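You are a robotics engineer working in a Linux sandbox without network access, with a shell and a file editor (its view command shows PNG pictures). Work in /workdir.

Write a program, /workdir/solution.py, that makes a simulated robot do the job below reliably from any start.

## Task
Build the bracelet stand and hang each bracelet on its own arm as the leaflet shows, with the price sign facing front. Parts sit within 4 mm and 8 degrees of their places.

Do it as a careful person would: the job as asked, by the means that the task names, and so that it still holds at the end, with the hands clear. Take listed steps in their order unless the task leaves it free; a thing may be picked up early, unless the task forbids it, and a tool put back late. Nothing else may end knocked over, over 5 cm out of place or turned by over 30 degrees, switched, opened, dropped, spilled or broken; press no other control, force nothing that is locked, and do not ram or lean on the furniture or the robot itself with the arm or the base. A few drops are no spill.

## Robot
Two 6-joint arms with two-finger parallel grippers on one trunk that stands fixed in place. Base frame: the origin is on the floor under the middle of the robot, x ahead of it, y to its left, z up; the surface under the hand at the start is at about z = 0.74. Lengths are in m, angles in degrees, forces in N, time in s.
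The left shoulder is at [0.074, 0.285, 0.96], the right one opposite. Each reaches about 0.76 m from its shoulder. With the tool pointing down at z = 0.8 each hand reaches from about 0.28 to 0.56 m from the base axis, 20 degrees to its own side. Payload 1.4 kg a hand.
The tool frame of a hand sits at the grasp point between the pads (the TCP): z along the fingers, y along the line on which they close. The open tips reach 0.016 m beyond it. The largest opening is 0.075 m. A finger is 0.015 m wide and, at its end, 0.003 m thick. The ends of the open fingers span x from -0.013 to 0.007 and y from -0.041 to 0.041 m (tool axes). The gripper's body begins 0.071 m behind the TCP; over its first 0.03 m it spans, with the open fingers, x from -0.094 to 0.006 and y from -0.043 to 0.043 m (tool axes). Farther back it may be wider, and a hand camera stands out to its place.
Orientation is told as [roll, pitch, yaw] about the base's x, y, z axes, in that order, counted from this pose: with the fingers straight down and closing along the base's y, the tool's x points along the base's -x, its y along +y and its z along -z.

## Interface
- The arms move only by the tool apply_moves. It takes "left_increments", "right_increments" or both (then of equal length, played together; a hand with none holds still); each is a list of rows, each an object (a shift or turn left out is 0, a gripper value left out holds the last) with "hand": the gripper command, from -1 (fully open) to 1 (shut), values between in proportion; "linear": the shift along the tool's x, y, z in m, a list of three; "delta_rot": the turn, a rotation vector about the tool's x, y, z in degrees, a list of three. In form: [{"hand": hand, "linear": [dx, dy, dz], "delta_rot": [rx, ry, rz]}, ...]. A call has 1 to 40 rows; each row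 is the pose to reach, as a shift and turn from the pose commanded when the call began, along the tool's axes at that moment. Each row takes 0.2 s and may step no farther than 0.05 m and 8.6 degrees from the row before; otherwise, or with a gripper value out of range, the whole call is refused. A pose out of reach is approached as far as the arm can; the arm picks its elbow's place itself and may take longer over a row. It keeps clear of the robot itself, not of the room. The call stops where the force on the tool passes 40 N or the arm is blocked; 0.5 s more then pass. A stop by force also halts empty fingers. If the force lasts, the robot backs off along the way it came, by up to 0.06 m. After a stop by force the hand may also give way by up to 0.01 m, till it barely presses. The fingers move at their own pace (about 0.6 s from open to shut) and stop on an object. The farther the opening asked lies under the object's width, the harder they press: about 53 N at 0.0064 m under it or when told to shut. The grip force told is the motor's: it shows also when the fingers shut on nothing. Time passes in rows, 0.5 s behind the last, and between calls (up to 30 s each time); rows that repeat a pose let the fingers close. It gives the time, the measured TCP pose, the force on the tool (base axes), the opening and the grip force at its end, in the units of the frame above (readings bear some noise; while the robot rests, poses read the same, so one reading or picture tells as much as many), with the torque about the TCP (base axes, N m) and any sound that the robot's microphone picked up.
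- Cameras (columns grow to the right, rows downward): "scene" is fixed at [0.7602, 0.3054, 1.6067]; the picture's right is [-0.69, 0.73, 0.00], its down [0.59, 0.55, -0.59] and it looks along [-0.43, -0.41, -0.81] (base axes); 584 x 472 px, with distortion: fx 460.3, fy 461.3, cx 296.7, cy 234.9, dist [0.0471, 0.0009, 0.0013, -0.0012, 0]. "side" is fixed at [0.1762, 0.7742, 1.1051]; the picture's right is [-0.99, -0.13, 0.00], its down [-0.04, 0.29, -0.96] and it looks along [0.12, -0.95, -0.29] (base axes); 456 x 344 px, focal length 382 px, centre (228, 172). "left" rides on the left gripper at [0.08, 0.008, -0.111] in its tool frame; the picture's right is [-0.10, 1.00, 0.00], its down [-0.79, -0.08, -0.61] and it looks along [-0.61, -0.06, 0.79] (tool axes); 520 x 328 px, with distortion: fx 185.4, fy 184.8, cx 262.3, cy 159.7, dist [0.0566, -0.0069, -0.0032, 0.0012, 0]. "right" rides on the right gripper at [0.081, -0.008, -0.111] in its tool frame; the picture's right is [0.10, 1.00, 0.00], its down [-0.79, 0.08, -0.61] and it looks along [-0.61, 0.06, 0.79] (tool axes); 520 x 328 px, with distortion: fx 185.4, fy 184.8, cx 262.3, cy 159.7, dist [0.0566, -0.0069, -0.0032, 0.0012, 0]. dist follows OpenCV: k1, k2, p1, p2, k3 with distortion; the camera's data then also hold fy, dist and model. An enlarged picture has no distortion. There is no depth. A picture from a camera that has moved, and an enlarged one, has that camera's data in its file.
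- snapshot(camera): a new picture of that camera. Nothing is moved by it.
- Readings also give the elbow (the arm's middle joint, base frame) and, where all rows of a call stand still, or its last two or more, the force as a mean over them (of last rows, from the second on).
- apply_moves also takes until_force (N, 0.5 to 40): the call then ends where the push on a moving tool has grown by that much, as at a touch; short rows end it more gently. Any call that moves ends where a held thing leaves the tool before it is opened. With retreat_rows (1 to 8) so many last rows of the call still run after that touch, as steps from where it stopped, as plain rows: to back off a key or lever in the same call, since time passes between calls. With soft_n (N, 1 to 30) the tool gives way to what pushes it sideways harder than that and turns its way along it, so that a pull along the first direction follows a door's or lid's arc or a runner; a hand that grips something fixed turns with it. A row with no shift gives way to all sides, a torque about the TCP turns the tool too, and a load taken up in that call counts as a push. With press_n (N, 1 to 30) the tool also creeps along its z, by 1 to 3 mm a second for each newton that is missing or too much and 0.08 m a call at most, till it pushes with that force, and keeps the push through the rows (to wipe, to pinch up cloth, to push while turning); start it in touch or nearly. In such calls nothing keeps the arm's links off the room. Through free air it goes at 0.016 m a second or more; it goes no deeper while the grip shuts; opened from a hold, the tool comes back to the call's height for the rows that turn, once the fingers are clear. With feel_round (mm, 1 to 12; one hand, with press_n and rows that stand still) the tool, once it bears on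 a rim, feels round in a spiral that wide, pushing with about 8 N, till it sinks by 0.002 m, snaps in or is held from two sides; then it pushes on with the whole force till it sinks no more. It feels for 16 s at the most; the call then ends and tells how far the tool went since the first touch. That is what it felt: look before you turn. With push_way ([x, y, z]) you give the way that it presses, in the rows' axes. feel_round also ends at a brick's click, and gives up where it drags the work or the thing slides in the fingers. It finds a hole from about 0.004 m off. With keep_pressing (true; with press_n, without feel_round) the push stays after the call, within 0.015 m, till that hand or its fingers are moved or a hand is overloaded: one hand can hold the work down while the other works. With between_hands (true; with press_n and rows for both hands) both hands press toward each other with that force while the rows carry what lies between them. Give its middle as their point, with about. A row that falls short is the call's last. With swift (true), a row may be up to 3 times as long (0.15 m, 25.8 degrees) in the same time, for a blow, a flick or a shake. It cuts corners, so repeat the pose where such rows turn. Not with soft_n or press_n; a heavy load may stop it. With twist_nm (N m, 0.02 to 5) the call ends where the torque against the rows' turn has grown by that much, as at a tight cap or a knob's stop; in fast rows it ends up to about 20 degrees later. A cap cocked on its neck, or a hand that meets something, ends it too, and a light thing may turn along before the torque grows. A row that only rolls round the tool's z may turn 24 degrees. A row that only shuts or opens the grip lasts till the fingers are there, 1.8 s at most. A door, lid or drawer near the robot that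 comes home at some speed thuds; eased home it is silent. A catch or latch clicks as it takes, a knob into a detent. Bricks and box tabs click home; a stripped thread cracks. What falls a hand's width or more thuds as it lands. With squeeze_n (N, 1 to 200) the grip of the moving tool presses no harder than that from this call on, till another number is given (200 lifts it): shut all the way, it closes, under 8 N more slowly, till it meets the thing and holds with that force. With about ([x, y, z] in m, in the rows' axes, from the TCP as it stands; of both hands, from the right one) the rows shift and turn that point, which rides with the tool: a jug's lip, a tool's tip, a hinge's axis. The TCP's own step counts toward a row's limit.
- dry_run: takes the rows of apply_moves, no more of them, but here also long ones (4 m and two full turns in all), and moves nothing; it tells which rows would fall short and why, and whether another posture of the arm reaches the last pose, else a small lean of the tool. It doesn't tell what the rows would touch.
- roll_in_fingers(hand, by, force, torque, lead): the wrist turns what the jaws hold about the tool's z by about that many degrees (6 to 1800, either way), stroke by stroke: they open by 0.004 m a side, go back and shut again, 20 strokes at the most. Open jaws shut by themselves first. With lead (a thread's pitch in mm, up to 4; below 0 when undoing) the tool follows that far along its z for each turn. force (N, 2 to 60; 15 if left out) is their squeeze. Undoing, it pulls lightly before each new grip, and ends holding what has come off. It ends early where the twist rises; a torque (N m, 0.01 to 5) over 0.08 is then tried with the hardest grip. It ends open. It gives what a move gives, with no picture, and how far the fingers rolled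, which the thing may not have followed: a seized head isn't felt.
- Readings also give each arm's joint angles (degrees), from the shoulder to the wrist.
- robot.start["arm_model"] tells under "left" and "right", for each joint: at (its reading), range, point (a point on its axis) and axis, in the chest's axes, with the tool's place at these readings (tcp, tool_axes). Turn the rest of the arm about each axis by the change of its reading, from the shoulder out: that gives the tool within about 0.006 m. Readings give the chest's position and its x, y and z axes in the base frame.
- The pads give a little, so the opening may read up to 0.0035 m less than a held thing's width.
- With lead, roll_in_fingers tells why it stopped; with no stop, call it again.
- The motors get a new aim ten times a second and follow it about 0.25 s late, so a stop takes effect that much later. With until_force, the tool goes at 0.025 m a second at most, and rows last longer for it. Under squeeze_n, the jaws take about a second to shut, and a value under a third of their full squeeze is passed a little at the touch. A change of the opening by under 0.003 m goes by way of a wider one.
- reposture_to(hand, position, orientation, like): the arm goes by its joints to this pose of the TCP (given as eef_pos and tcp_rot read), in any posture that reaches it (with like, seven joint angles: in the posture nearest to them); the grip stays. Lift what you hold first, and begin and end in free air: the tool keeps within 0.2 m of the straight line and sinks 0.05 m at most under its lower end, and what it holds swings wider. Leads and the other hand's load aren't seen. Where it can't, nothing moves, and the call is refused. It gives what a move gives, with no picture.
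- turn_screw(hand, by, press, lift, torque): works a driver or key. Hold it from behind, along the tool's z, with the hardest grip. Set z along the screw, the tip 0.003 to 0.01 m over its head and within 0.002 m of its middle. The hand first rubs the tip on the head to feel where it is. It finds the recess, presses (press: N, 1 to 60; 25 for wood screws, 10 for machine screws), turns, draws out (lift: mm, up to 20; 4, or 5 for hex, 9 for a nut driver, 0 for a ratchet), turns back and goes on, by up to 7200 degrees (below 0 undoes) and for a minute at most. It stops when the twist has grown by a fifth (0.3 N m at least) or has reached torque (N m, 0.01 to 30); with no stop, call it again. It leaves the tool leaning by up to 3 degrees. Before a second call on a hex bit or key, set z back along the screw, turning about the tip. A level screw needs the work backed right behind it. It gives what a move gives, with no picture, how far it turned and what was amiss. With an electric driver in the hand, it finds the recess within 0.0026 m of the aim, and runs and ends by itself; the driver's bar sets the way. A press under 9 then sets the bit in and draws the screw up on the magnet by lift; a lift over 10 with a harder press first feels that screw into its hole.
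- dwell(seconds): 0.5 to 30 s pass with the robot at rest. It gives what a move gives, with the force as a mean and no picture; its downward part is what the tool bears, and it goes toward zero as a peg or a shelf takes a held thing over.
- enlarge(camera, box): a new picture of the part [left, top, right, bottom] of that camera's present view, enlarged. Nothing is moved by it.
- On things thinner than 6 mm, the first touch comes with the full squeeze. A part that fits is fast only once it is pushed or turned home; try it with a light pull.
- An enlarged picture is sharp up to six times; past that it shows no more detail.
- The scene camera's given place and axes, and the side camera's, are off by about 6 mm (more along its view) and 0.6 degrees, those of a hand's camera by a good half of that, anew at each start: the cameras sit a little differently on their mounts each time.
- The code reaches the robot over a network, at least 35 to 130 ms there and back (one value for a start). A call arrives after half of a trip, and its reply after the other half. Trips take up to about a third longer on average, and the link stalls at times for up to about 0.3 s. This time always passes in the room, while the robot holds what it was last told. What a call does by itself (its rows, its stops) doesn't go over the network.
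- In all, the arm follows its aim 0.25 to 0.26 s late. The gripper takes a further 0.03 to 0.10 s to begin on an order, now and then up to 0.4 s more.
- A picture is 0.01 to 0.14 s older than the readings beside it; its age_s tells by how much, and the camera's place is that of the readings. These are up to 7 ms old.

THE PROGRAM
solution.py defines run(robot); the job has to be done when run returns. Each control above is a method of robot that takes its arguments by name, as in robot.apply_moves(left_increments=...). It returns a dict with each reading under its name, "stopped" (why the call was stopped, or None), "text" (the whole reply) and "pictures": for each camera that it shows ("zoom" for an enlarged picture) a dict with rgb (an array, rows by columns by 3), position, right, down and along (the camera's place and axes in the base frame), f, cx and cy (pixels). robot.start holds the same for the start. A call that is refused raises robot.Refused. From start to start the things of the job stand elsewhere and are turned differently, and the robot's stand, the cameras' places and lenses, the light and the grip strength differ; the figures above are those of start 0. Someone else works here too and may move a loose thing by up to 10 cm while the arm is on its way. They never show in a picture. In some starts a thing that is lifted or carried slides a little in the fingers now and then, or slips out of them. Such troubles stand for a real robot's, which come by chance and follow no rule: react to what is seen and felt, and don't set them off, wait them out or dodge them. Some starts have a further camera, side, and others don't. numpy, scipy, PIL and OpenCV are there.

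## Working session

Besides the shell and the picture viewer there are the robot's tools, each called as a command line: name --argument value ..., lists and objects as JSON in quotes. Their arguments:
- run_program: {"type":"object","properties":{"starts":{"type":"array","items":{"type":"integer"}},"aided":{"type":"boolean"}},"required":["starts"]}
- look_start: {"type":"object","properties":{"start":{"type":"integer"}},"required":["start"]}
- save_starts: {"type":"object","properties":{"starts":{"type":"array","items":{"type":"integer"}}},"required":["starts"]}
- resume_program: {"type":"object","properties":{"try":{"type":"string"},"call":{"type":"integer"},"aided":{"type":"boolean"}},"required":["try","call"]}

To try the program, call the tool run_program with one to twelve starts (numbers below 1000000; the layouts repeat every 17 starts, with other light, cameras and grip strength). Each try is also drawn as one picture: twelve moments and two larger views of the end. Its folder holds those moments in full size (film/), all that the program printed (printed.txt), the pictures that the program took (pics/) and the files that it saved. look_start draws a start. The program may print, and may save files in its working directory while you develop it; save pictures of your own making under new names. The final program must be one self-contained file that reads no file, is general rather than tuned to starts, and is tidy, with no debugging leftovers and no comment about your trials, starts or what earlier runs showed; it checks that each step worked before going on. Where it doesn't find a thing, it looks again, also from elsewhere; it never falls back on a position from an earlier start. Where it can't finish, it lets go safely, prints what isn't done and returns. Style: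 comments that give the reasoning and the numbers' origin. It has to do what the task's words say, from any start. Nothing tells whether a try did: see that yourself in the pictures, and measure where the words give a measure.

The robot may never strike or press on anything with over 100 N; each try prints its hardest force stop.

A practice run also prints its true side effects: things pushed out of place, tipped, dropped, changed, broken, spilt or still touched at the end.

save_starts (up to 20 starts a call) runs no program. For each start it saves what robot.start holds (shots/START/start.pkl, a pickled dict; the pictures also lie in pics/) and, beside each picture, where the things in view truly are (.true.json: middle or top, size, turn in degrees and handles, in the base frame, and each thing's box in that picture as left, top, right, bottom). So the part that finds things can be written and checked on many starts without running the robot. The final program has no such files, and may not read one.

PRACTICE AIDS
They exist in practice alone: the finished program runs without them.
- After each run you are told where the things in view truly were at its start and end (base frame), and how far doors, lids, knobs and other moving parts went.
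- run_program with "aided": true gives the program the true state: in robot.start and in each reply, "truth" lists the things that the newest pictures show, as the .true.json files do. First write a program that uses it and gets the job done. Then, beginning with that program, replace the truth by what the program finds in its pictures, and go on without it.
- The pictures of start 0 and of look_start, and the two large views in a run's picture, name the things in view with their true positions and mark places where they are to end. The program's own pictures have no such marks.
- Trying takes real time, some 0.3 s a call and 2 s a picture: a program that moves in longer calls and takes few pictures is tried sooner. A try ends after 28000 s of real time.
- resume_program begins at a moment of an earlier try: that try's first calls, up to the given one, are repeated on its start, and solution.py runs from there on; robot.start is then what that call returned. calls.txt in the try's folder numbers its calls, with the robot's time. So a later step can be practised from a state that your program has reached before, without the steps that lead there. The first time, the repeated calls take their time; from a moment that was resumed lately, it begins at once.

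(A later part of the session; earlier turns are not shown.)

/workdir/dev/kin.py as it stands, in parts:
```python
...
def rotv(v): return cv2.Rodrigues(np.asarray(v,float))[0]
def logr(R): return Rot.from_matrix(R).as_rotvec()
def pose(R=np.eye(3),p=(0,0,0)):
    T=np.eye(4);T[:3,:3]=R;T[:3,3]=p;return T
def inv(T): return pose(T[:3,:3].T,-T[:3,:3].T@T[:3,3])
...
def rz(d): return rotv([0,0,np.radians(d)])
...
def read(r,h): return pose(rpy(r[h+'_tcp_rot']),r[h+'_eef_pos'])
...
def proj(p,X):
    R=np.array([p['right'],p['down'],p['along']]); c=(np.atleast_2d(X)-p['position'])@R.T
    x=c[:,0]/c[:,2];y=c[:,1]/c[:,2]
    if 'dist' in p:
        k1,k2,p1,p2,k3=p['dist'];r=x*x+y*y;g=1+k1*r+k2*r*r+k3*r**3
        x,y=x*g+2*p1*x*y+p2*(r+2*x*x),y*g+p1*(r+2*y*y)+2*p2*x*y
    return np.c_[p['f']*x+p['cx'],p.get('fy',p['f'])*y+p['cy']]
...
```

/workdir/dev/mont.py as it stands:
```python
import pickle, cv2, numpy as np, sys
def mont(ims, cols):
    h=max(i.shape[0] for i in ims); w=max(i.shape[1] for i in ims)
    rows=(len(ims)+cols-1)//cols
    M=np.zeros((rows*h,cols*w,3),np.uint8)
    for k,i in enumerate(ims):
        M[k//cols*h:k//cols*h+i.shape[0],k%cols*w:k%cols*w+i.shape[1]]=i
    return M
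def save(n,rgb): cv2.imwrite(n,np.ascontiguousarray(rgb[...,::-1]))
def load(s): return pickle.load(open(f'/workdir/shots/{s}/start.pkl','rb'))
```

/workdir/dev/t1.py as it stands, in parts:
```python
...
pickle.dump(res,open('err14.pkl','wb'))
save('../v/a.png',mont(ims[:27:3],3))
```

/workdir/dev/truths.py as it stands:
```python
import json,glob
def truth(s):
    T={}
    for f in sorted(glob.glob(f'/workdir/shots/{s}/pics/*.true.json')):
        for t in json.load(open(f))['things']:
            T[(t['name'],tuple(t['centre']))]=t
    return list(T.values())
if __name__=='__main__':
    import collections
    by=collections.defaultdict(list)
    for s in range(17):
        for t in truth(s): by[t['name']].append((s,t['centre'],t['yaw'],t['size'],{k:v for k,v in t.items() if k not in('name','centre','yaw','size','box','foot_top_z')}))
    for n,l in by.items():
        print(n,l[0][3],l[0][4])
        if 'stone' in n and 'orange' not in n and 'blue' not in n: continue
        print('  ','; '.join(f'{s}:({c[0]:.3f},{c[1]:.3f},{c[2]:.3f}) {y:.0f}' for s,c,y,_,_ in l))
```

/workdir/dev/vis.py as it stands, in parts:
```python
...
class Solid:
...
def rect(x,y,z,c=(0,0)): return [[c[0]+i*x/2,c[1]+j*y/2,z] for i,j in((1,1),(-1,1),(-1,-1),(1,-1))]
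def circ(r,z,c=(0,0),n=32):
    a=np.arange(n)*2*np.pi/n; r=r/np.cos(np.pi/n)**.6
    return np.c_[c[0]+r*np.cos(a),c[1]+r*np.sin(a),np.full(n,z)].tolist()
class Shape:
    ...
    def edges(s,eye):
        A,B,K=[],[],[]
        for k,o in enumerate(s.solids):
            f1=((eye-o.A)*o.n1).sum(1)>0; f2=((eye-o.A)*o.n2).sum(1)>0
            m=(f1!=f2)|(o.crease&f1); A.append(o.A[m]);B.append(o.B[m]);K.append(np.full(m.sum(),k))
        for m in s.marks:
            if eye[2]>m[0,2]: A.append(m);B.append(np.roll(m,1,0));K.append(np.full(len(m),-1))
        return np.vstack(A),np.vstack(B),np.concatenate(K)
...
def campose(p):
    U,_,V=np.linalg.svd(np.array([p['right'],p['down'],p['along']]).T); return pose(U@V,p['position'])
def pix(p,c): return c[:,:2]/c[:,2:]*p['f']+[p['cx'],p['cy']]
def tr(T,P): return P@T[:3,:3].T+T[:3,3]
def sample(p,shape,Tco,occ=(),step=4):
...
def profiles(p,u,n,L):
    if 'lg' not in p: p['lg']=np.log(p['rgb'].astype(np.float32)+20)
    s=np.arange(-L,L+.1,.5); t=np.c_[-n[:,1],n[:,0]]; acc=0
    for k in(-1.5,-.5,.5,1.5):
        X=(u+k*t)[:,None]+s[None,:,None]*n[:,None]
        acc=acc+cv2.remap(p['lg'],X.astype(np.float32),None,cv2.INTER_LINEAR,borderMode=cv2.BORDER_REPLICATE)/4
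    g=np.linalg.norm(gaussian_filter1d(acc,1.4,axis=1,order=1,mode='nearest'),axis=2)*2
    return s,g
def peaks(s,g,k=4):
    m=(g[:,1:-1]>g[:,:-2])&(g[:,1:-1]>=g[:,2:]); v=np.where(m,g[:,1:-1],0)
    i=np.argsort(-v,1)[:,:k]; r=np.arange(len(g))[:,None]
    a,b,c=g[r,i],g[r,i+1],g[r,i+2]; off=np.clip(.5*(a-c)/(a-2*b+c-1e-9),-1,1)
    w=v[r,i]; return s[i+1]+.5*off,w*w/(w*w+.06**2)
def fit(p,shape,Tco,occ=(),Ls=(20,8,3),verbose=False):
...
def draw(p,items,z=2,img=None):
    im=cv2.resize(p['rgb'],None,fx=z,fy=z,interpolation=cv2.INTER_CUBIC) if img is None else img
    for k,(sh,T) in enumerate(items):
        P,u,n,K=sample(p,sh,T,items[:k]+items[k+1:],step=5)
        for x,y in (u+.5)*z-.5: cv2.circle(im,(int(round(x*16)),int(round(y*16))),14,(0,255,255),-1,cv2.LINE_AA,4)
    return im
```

View /workdir/v/a.png

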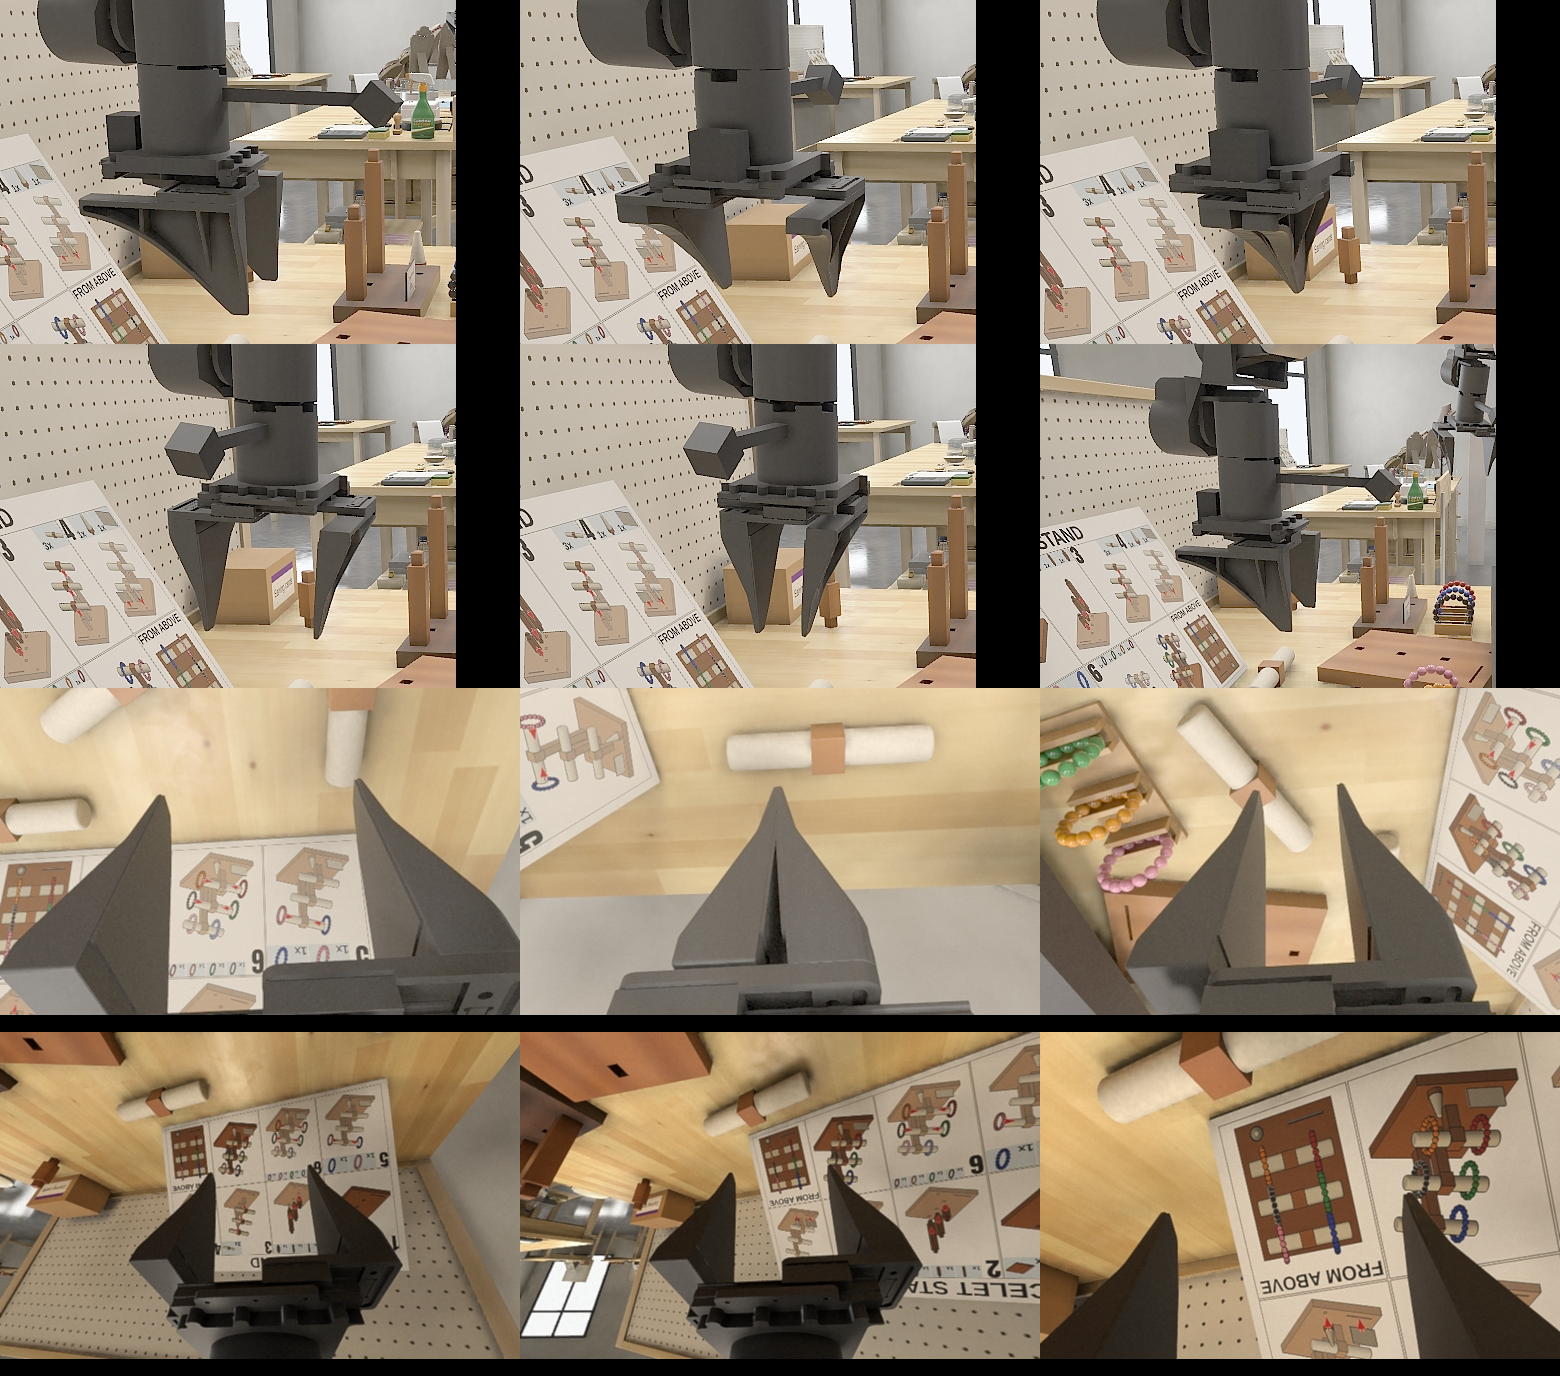

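```bash
cd /workdir/dev; cat > t3.py <<'E'
from vis import *
from mont import *
Z=pickle.load(open('../runs/007_start0/z.pkl','rb'))
g=lambda im:(255*(im/255.)**.55).astype(np.uint8)
def ortho(p,T,ax,off,sgn):
    a=np.arange(-.14,.11,.0004); b=np.arange(-.2,.03,.0004); A,B=np.meshgrid(a,b)
    P=np.zeros(A.shape+(3,)); P[...,ax]=A; P[...,2]=B; P[...,1-ax]=off
    u=proj(p,tr(T,P.reshape(-1,3))).reshape(A.shape+(2,)).astype(np.float32)
    im=cv2.remap(g(p['rgb']),u,None,cv2.INTER_CUBIC)
    for v in range(-14,11,2):
        x=int((v/100+.14)/.0004); im[::3,x]=(255,0,0) if v==0 else (0,255,255); cv2.putText(im,str(v),(x,10),0,.4,(255,255,0))
    for v in range(-20,3,2):
        y=int((v/100+.2)/.0004); im[y,::3]=(255,0,0) if v==0 else (0,255,255); cv2.putText(im,str(v),(0,y),0,.4,(255,255,0))
    return im
ims=[ortho(Z[0][4],read(Z[0][3],'left'),0,.04,1),ortho(Z[0][4],read(Z[0][3],'left'),0,0,1),ortho(Z[3][4],read(Z[3][3],'left'),1,0.005,1),ortho(Z[1][4],read(Z[1][3],'left'),1,-0.09,1)]
p=Z[7][2]['rgb']
src=np.float32([[196,98],[293,65],[313,205],[225,232]]); dst=np.float32([[100,-130],[-100,-130],[-100,130],[100,130]])
H=cv2.getPerspectiveTransform(src,dst); S=np.array([[-2,0,300],[0,-2,290],[0,0,1.]])
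W=cv2.warpPerspective(p,S@H,(600,575),flags=cv2.INTER_CUBIC)
for v in range(-100,101,10): W[::4,300-2*v]=(0,255,255) if v%50 else (255,0,0)
save('../v/a.png',mont(ims+[W,g(Z[8][2]['rgb'])],3))
E
python3 t3.py
```

```text
(no output)
```

View /workdir/v/a.png

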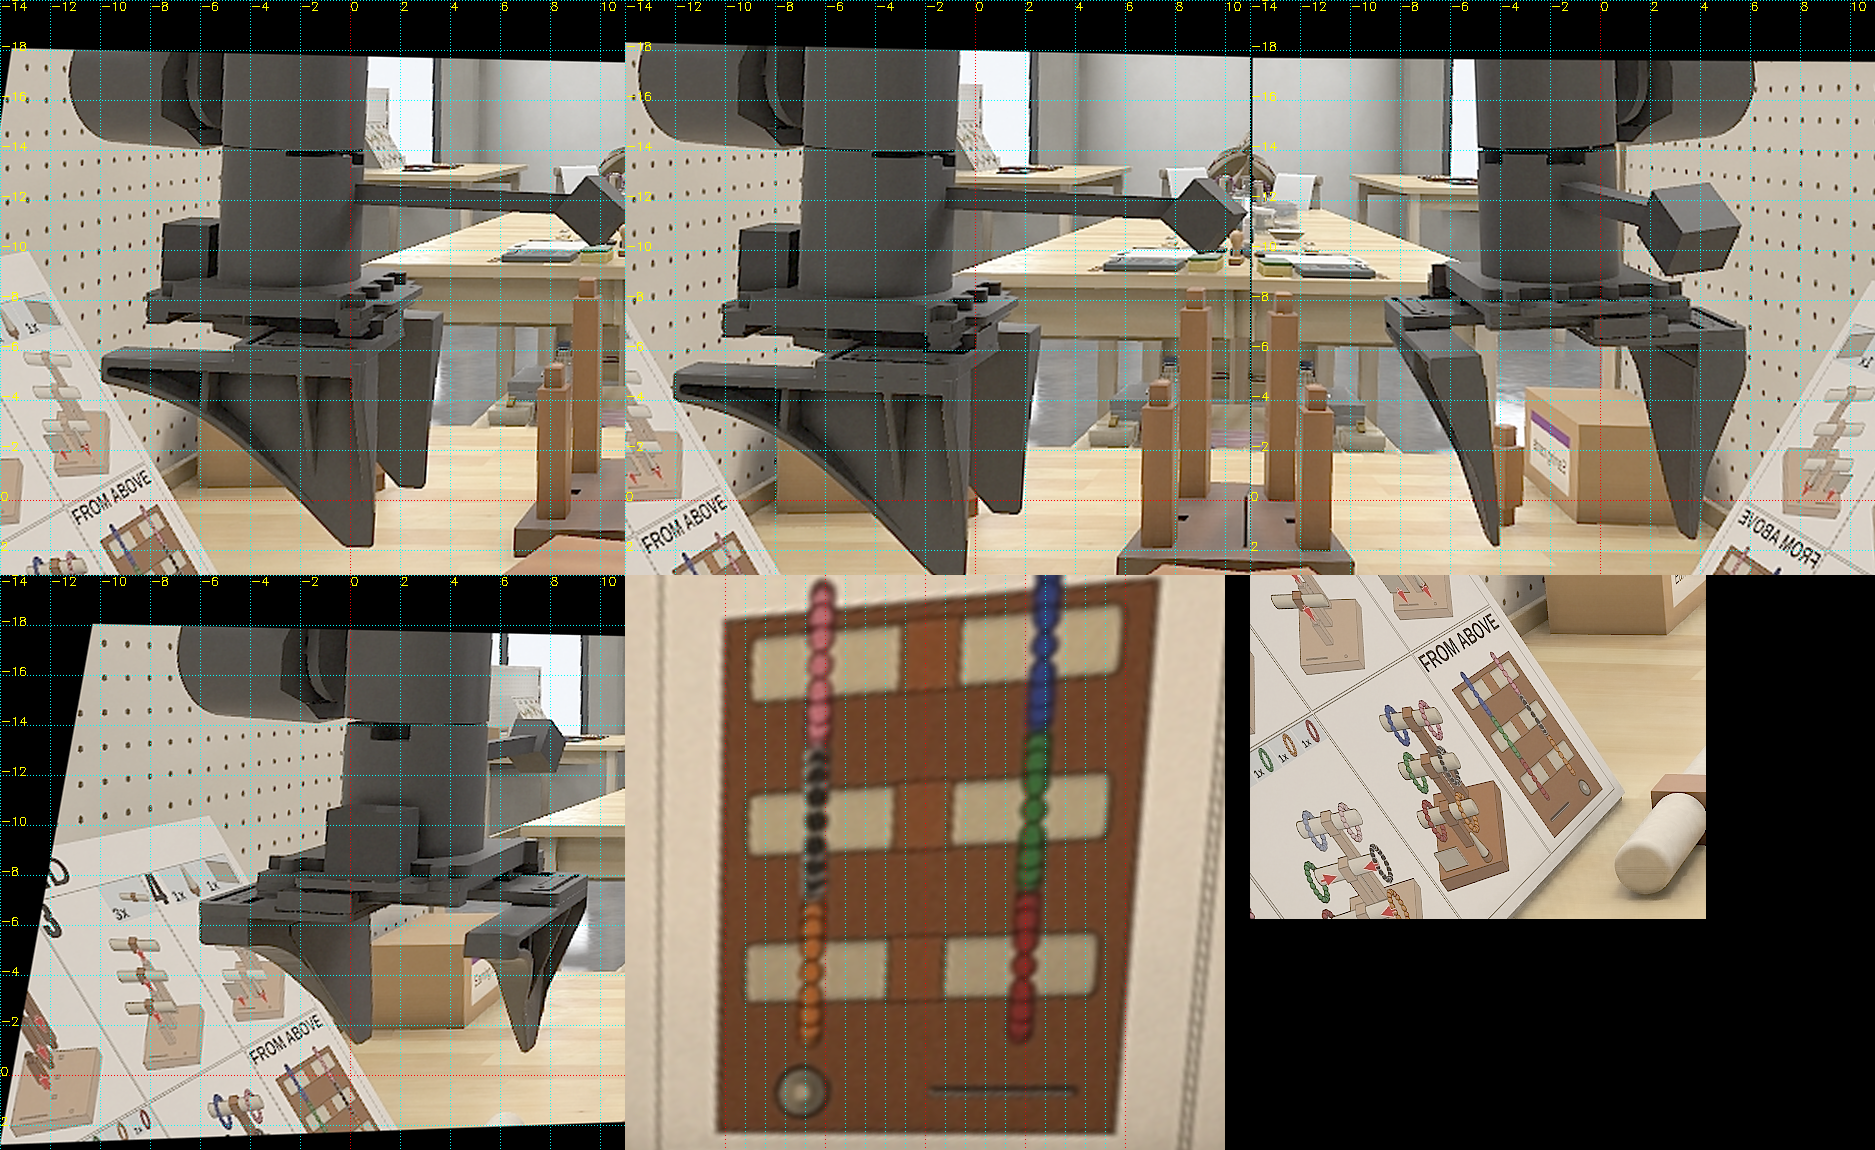

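```bash
cd /workdir/dev; cat > t4.py <<'E'
from vis import *
from mont import *
from scipy.optimize import least_squares
np.set_printoptions(precision=4,suppress=True)
def tri(obs):
    f=lambda X:np.concatenate([proj(load(s)['pictures'][c],X)[0]-u for s,c,u in obs])
    r=least_squares(f,[.1,0,.9]); return r.x,np.abs(r.fun).max()
print('FR top',tri([(0,'scene',(246,108)),(9,'scene',(136,103)),(16,'scene',(198,166)),(4,'scene',(234,74))]))
print('FR bot',tri([(0,'scene',(248,126)),(9,'scene',(137,122)),(16,'scene',(203,185)),(4,'scene',(237,93))]))
print('FL top',tri([(9,'scene',(514,163)),(16,'scene',(490,209)),(1,'scene',(281,396))]))
print('back',tri([(2,'scene',(258,362)),(12,'scene',(66,290))]))
# dimension fit of the posts / cone / rack from the enlargements of start 9
Z=pickle.load(open('../runs/004_start9/z.pkl','rb'))
def post(L,lo=.018,hi=.0155,w=.024,t=.014,r=.0015,ch=.0015):
    oc=lambda z:rect(w,w-2*r*.6,z)+rect(w-2*r*.6,w,z)
    return Shape([Solid(rect(w,w,lo)+rect(w,w,L-hi)),Solid(rect(t,t,L-hi)+rect(t,t,L-ch)+rect(t-2*ch,t-2*ch,L)),Solid(rect(t,t,lo)+rect(t,t,ch)+rect(t-2*ch,t-2*ch,0))])
def cone(L=.072,pg=.012,co=.012,r0=.0125,r1=.0045):
    return Shape([Solid(circ(.014,pg)+circ(.014,pg+co)),Solid(circ(r0,pg+co)+circ(r1,L-.0015)+circ(r1-.002,L),'linen'),Solid(circ(.004,0)+circ(.005,.001)+circ(.005,pg))])
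def bar(r=.015,b=.029):
    Y=lambda P:(np.array(P)[:,[2,0,1]]+[0,0,.0165]).tolist()
    return Shape([Solid(rect(b,.033,0)+rect(b,.033,.033))]+[Solid(Y(circ(r,s*b/2)+circ(r,s*.083)+circ(r-.001,s*.085)+circ(r-.003,s*.086)),'linen') for s in(1,-1)])
ims=[]
for i,sh in [(14,post(.0895)),(2,post(.0895)),(22,cone()),(10,cone()),(3,bar()),(18,post(.1995))]:
    c,t,p=Z[i]; T=inv(campose(p))@pose(rz(t['yaw']),[*t['centre'][:2],t['foot_top_z'][0]])
    best=None
    for dx in np.arange(-.012,.013,.004):
      for dy in np.arange(-.012,.013,.004):
        P,u,n,K=sample(p,sh,pose(p=[dx,dy,0])@T); s,g=profiles(p,u,n,5); v=np.minimum(g.max(1),.2).mean()
        if best is None or v>best[0]: best=v,dx,dy
    T,q,e=fit(p,sh,pose(p=[best[1],best[2],0])@T,Ls=(10,5,3)); print(i,q,e)
    im=draw(p,[(sh,T)],2); u=pix(p,tr(T,np.array([[0,0,t['size'][2]/2]])))[0]*2
    x0=int(np.clip(u[0]-300,0,im.shape[1]-600)); y0=int(np.clip(u[1]-340,0,im.shape[0]-680))
    ims.append(im[y0:y0+680,x0:x0+600])
save('../v/a.png',mont(ims,3))
E
python3 t4.py
```

```text
FR top (array([ 0.1405, -0.4489,  0.8429]), np.float64(3.31740348490041))
FR bot (array([ 0.1256, -0.466 ,  0.7653]), np.float64(3.8079662633915916))
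FL top (array([0.1548, 0.4363, 0.8525]), np.float64(6.4433836782049525))
back (array([-0.0507, -0.4585,  0.871 ]), np.float64(1.7997837538786143))
14 0.7553956834532374 0.43397682429317447
2 0.7590361445783133 0.38636894980584974
22 0.8557692307692307 0.40105356528242386
10 0.8301886792452831 0.41035573656079105
3 0.7126168224299065 0.3557702987654953
18 0.8105263157894737 0.26627156771519256
```

View /workdir/v/a.png

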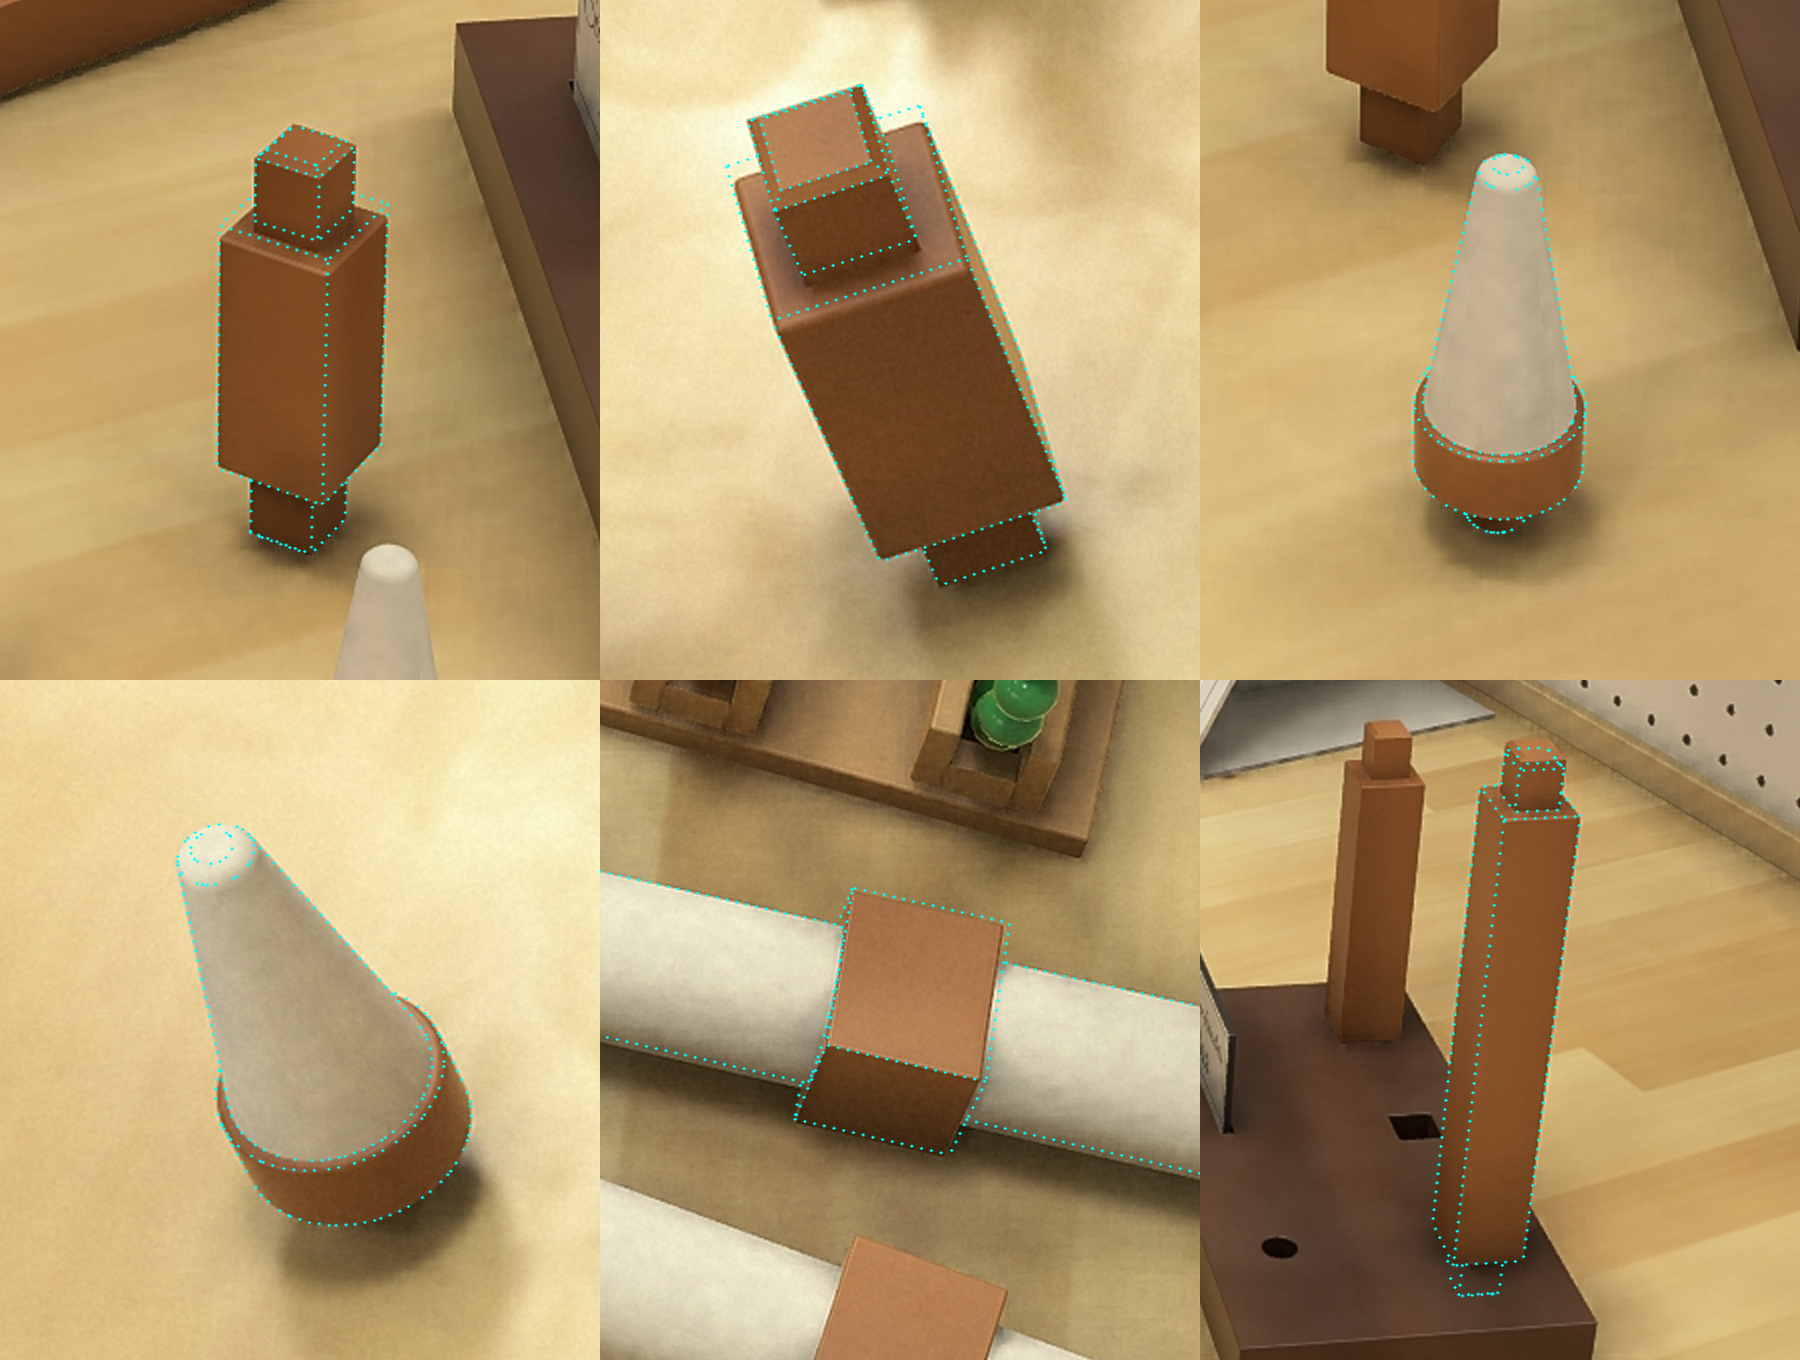

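```bash
cd /workdir/dev; cat > dims.py <<'E'
from vis import *
from mont import *
np.set_printoptions(precision=2,suppress=True,linewidth=200)
def dimfit(make,x0,views,Ls=(8,6,4,3,3),prior=3.,pw=(.003,.01),occ=None):
    """views: list of [pic,Tco]; x in mm. joint gauss-newton on shape + poses"""
    x=np.array(x0,float); nx=len(x); T0=[v[1].copy() for v in views]
    for L in Ls:
        sh=make(x/1000); rows=[]
        shs=[make((x+np.eye(nx)[k]*.05)/1000) for k in range(nx)]
        H=np.zeros((nx+6*len(views),)*2); b=np.zeros(len(H)); rs=[]
        for vi,(p,T) in enumerate(views):
            P,u,n,K=sample(p,sh,T,occ[vi] if occ else (),step=3); s,g=profiles(p,u,n,L); d,w=peaks(s,g); sig=max(L*.35,.8)
            W=w*np.exp(-.5*(d/sig)**2); tot=W.sum(1); res=(W*d).sum(1)/(tot+1e-9); wt=tot/(tot+.3)
            c=tr(T,P); gr=np.c_[n,-(n*c[:,:2]).sum(1)/c[:,2]]*p['f']/c[:,2:]
            Jm=np.zeros((len(P),len(H))); Jm[:,nx+6*vi:nx+6*vi+6]=np.c_[gr,np.cross(c-T[:3,3],gr)]
            # displacement of each sample with each dimension: via nearest edge's end vertices
            V=np.vstack([o.V for o in sh.solids]+sh.marks); A,B,_=sh.edges(inv(T)[:3,3])
            t=np.clip(((P[:,None]-A)*(B-A)).sum(2)/((B-A)**2).sum(1),0,1); dd=np.linalg.norm(A+t[...,None]*(B-A)-P[:,None],axis=2); e=dd.argmin(1); t=t[np.arange(len(P)),e][:,None]
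            off=np.cumsum([0]+[len(o.V) for o in sh.solids]+[sum(map(len,sh.marks))]); own=np.searchsorted(off,np.arange(len(V)),'right')-1; own[own==len(sh.solids)]=-1
            pen=(own[None]!=K[:,None])*1.
            ia=(np.linalg.norm(A[e][:,None]-V,axis=2)+pen).argmin(1); ib=(np.linalg.norm(B[e][:,None]-V,axis=2)+pen).argmin(1)
            for k in range(nx):
                dV=(np.vstack([o.V for o in shs[k].solids]+shs[k].marks)-V)/.05
                Jm[:,k]=(((1-t)*dV[ia]+t*dV[ib])@T[:3,:3].T*gr).sum(1)
            H+=Jm.T@(wt[:,None]*Jm)/2; b+=Jm.T@(wt*res)/2; rs.append(((wt>.3).mean(),np.sqrt((wt*res**2).sum()/wt.sum())))
            sl=slice(nx+6*vi,nx+6*vi+6); Wp=np.diag([1/pw[0]**2]*3+[1/pw[1]**2]*3); H[sl,sl]+=Wp; b[sl]+=Wp@np.r_[T0[vi][:3,3]-T[:3,3],logr(T0[vi][:3,:3]@T[:3,:3].T)]
        H[:nx,:nx]+=np.diag(1/(np.ones(nx)*prior)**2); b[:nx]+=(x0-x)/np.array(prior)**2
        dx=np.linalg.solve(H,b); x+=dx[:nx]
        for vi,v in enumerate(views):
            d=dx[nx+6*vi:nx+6*vi+6]; v[1]=pose(rotv(d[3:])@v[1][:3,:3],v[1][:3,3]+d[:3])
    print(x,'+-',np.sqrt(np.diag(np.linalg.inv(H)))[:nx],'\n  ',np.array(rs).T)
    return x
def coarse(p,sh,T,R=.012,st=.002):
    best=None
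    P,u,n,K=sample(p,sh,T); L=int(R*1.5*p['f']/T[2,3])+3; s,g=profiles(p,u,n,L); g=np.minimum(g,.15)
    for dx in np.arange(-R,R+1e-9,st/4):
        for dy in np.arange(-R,R+1e-9,st/4):
            i=np.clip(np.round((n@[dx,dy]*p['f']/T[2,3]+L)*2).astype(int),0,len(s)-1); v=g[np.arange(len(g)),i].mean()
            if best is None or v>best[0]: best=v,dx,dy
    return pose(p=[best[1],best[2],0])@T
def oct_(w,r,z): return rect(w,w-2*r,z)+rect(w-2*r,w,z)
def post(x):
    L,lo,hi,w,t,ch,r=x
    return Shape([Solid(rect(w,w,lo)+rect(w,w,L-hi)),Solid(rect(t,t,L-hi)+rect(t,t,L-ch)+rect(t-2*ch,t-2*ch,L)),Solid(rect(t,t,lo)+rect(t,t,ch)+rect(t-2*ch,t-2*ch,0))])
def cone(x):
    L,pg,co,rc,r0,r1,rp=x
    return Shape([Solid(circ(rc,pg)+circ(rc,pg+co)),Solid(circ(r0,pg+co)+circ(r1,L-.0015)+circ(r1-.0012,L-.0003),'linen'),Solid(circ(rp-.001,0)+circ(rp,.001)+circ(rp,pg))])
def bar(x):
    r,b,w,h,L,zc=x
    Y=lambda P:(np.array(P)[:,[2,0,1]]+[0,0,zc]).tolist()
    return Shape([Solid(rect(b,w,0)+rect(b,w,h))]+[Solid(Y(circ(r,s*b/2)+circ(r,s*(L-.003))+circ(r-.0009,s*(L-.0009))+circ(r-.003,s*L)),'linen') for s in(1,-1)])
if __name__=='__main__':
    Z=pickle.load(open('../runs/004_start9/z.pkl','rb'))
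    def views(ids,sh):
        out=[]
        for i in ids:
            c,t,p=Z[i]; out.append([p,coarse(p,sh,inv(campose(p))@pose(rz(t['yaw']),[*t['centre'][:2],t['foot_top_z'][0]]))])
        return out
    for mk,x0,ids in [(post,[89.5,17.5,17.5,24,14,1.5,1],(14,2)),(cone,[72,12,12,14,12.5,4.5,5],(22,10)),(bar,[15.5,28,33,33,86,16.5],(3,5,7))]:
        x0=np.array(x0,float); dimfit(mk,x0,views(ids,mk(x0/1000)))
    def cb(x): return Shape([Solid([[a,b,c] for a in x[:2] for b in(-x[2],x[2]) for c in x[3:5]])])
    V=[]
    for s in (0,1,4,9,10,12,16,15,13,2):
        p=dict(load(s)['pictures']['scene']); K=np.array([[p['f'],0,p['cx']],[0,p['f'],p['cy']],[0,0,1]]); K0=K.copy();K0[1,1]=p.get('fy',p['f'])
        p['rgb']=cv2.undistort(p['rgb'],K0,np.array(p.get('dist',[0.]*5)),None,K); V.append([p,inv(campose(p))])
    x=dimfit(cb,np.array([-50,145,450,775,850.]),V,Ls=(12,12,8,8,6,6,4,4,3,3),prior=30,pw=(.012,.01))
    save('../v/a.png',mont([draw(p,[(cb(x/1000),T)],1) for p,T in V[:6]],3))
E
python3 dims.py
```

```text
[89.36 18.37 18.06 23.62 14.    1.45  1.  ] +- [0.44 0.2  0.11 0.07 0.06 0.05 3.  ] 
   [[0.98 0.99]
 [0.3  0.41]]
[71.81 11.65 12.25 13.8  12.54  4.74  4.81] +- [0.67 0.59 0.14 0.05 0.05 0.05 0.51] 
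   [[0.96 0.97]
 [0.39 0.44]]
[15.52 27.78 32.75 32.35 86.14 16.12] +- [0.03 0.08 0.15 0.41 0.15 0.28] 
   [[0.99 1.   1.  ]
 [0.39 0.37 0.36]]
[-60.82 157.18 448.52 779.81 842.68] +- [4.75 4.49 1.89 5.22 5.05] 
   [[0.83 0.8  0.78 0.86 0.77 0.73 0.93 0.75 0.78 0.64]
 [0.47 0.34 0.45 0.55 0.47 0.81 0.49 0.49 0.58 0.86]]
```

View /workdir/v/a.png

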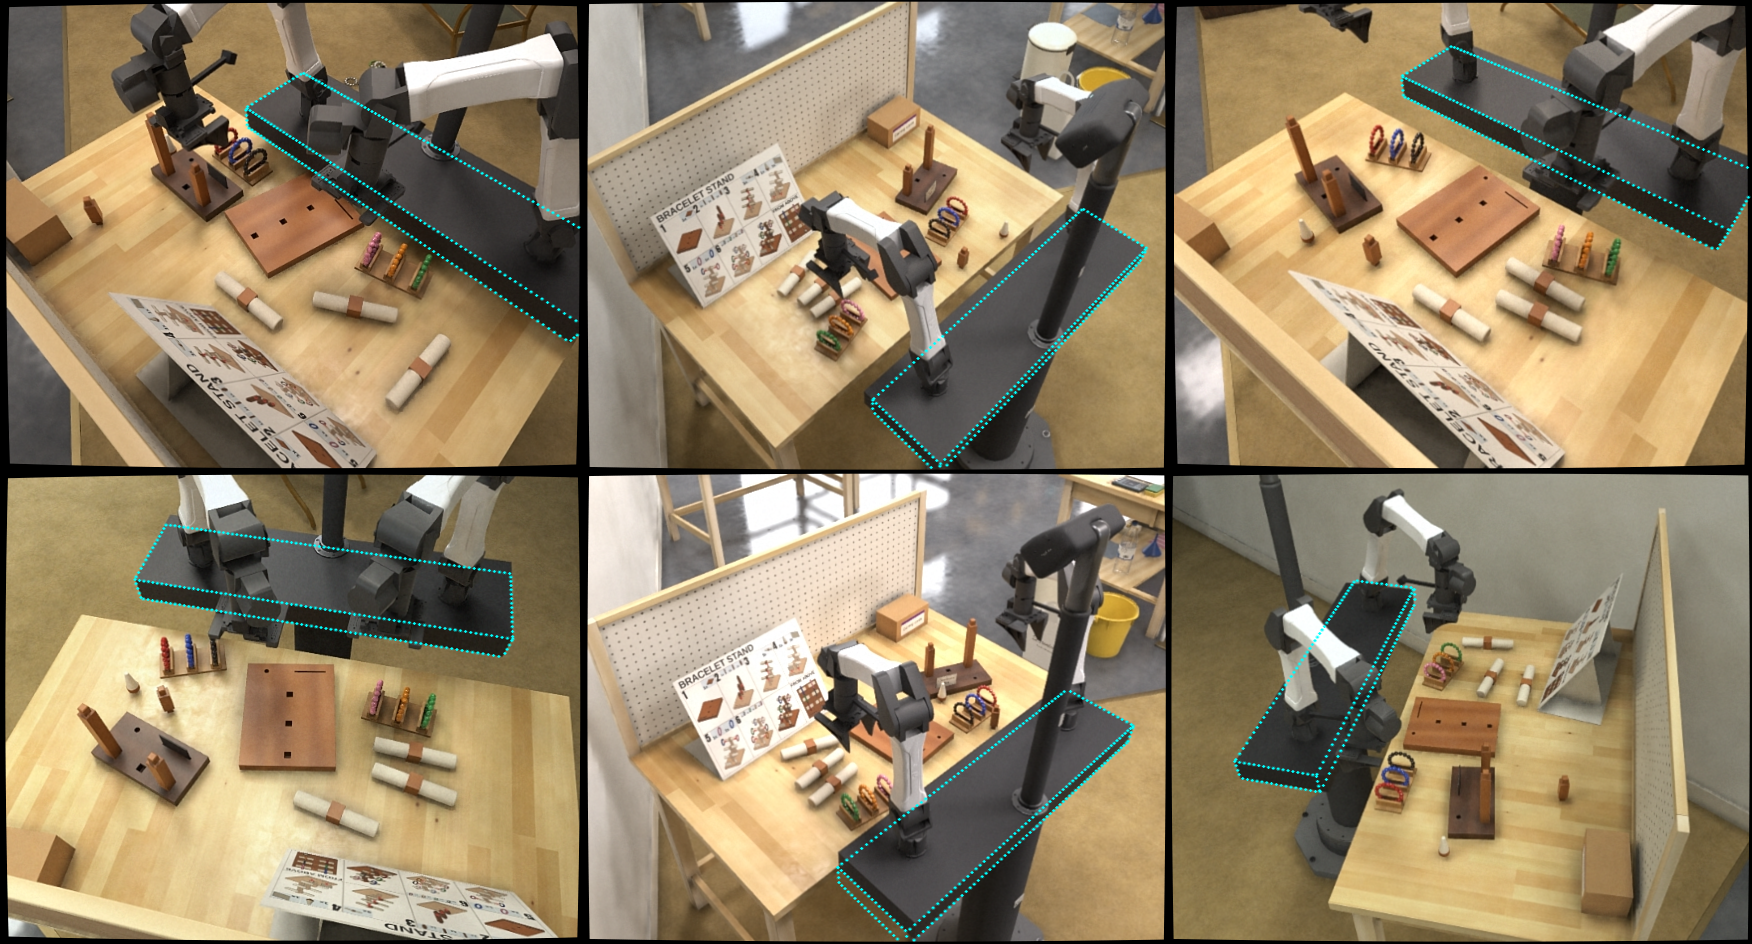

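```bash
cd /workdir/dev; cat > t5.py <<'E'
from dims import *
from truths import truth
def und(p):
    p=dict(p); K=np.array([[p['f'],0,p['cx']],[0,p['f'],p['cy']],[0,0,1]]); K0=K.copy();K0[1,1]=p.get('fy',p['f'])
    p['rgb']=cv2.undistort(p['rgb'],K0,np.array(p.get('dist',[0.]*5)),None,K); p.pop('dist',0); return p
def rackpose(s):
    T={t['name']:t for t in truth(s)}; a,b=np.array(T['medium post']['centre']),np.array(T['tall post']['centre']); d=b-a
    return pose(rz(np.degrees(np.arctan2(d[1],d[0]))),[*(a+b)[:2]/2,.74])
def rack(x):
    x0,x1,y0,y1,h,hw,cx,cy,cr=x
    return Shape([Solid([[a,b,c] for a in(x0,x1) for b in(y0,y1) for c in(0,h)])],[rect(hw,hw,h),circ(cr,h,(cx,cy),12)])
if __name__=='__main__':
    V=[];occ=[]
    x0=np.array([-100,100,-92,25,24,18,55,-68,6.])
    PM,PT=post(np.array([144.5,18,18,24,14,1.5,1])/1000),post(np.array([199.5,18,18,24,14,1.5,1])/1000)
    for s,c in [(3,'scene'),(9,'scene'),(13,'scene'),(0,'scene'),(15,'scene'),(8,'scene'),(8,'side'),(9,'side'),(13,'side'),(4,'scene')]:
        p=und(load(s)['pictures'][c]); T=inv(campose(p))@rackpose(s)
        # the posts fix the camera's error
        S=Shape(sum([[Solid(o.V+[dx,0,.006]) for o in P.solids[:2]] for P,dx in((PM,-.07),(PT,.07))],[]))
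        T=coarse(p,S,T,.02,.004); V.append([p,T]); occ.append([(S,T)])
    x=dimfit(rack,x0,V,Ls=(8,8,6,6,4,4,3,3),prior=10,pw=(.002,.004),occ=occ)
    ims=[]
    for (p,T),o in zip(V[:6],occ):
        im=draw(p,[(rack(x/1000),T)]+o,3); u=pix(p,tr(T,np.array([[0,-.03,.06]])))[0]*3
        x0=int(np.clip(u[0]-250,0,im.shape[1]-500)); y0=int(np.clip(u[1]-250,0,im.shape[0]-500)); ims.append(im[y0:y0+500,x0:x0+500])
    save('../v/a.png',mont(ims,3))
    Z=pickle.load(open('../runs/004_start9/z.pkl','rb'))
    def holder(x):
        L,W,h,H,gap,th,wl=x
        return Shape([Solid(rect(L,W,0)+rect(L,W,h))]+[Solid(rect(th,wl,h,(c+s*(gap+th)/2,0))+rect(th,wl,H,(c+s*(gap+th)/2,0))) for c in(-.055,0,.055) for s in(1,-1)])
    c,t,p=Z[11]; x0=np.array([156,72,6,29,13,4,72.]); V=[[p,coarse(p,holder(x0/1000),inv(campose(p))@pose(rz(t['yaw']),[*t['centre'][:2],.74]))]]
    dimfit(holder,x0,V)
E
python3 t5.py
```

```text
[-106.52  111.97  -91.17   25.27   20.1    11.7    65.05  -68.22    2.79] +- [0.58 0.5  0.49 0.47 0.37 0.85 1.17 1.08 0.73] 
   [[1.   1.   0.97 1.   0.99 0.93 1.   1.   0.92 1.  ]
 [0.42 0.3  0.5  0.39 0.44 0.5  0.38 0.36 0.65 0.58]]
[154.66  72.7    6.86  29.62  13.29   3.73  72.51] +- [0.21 0.37 0.16 0.41 0.05 0.04 0.42] 
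   [[0.8 ]
 [0.61]]
```

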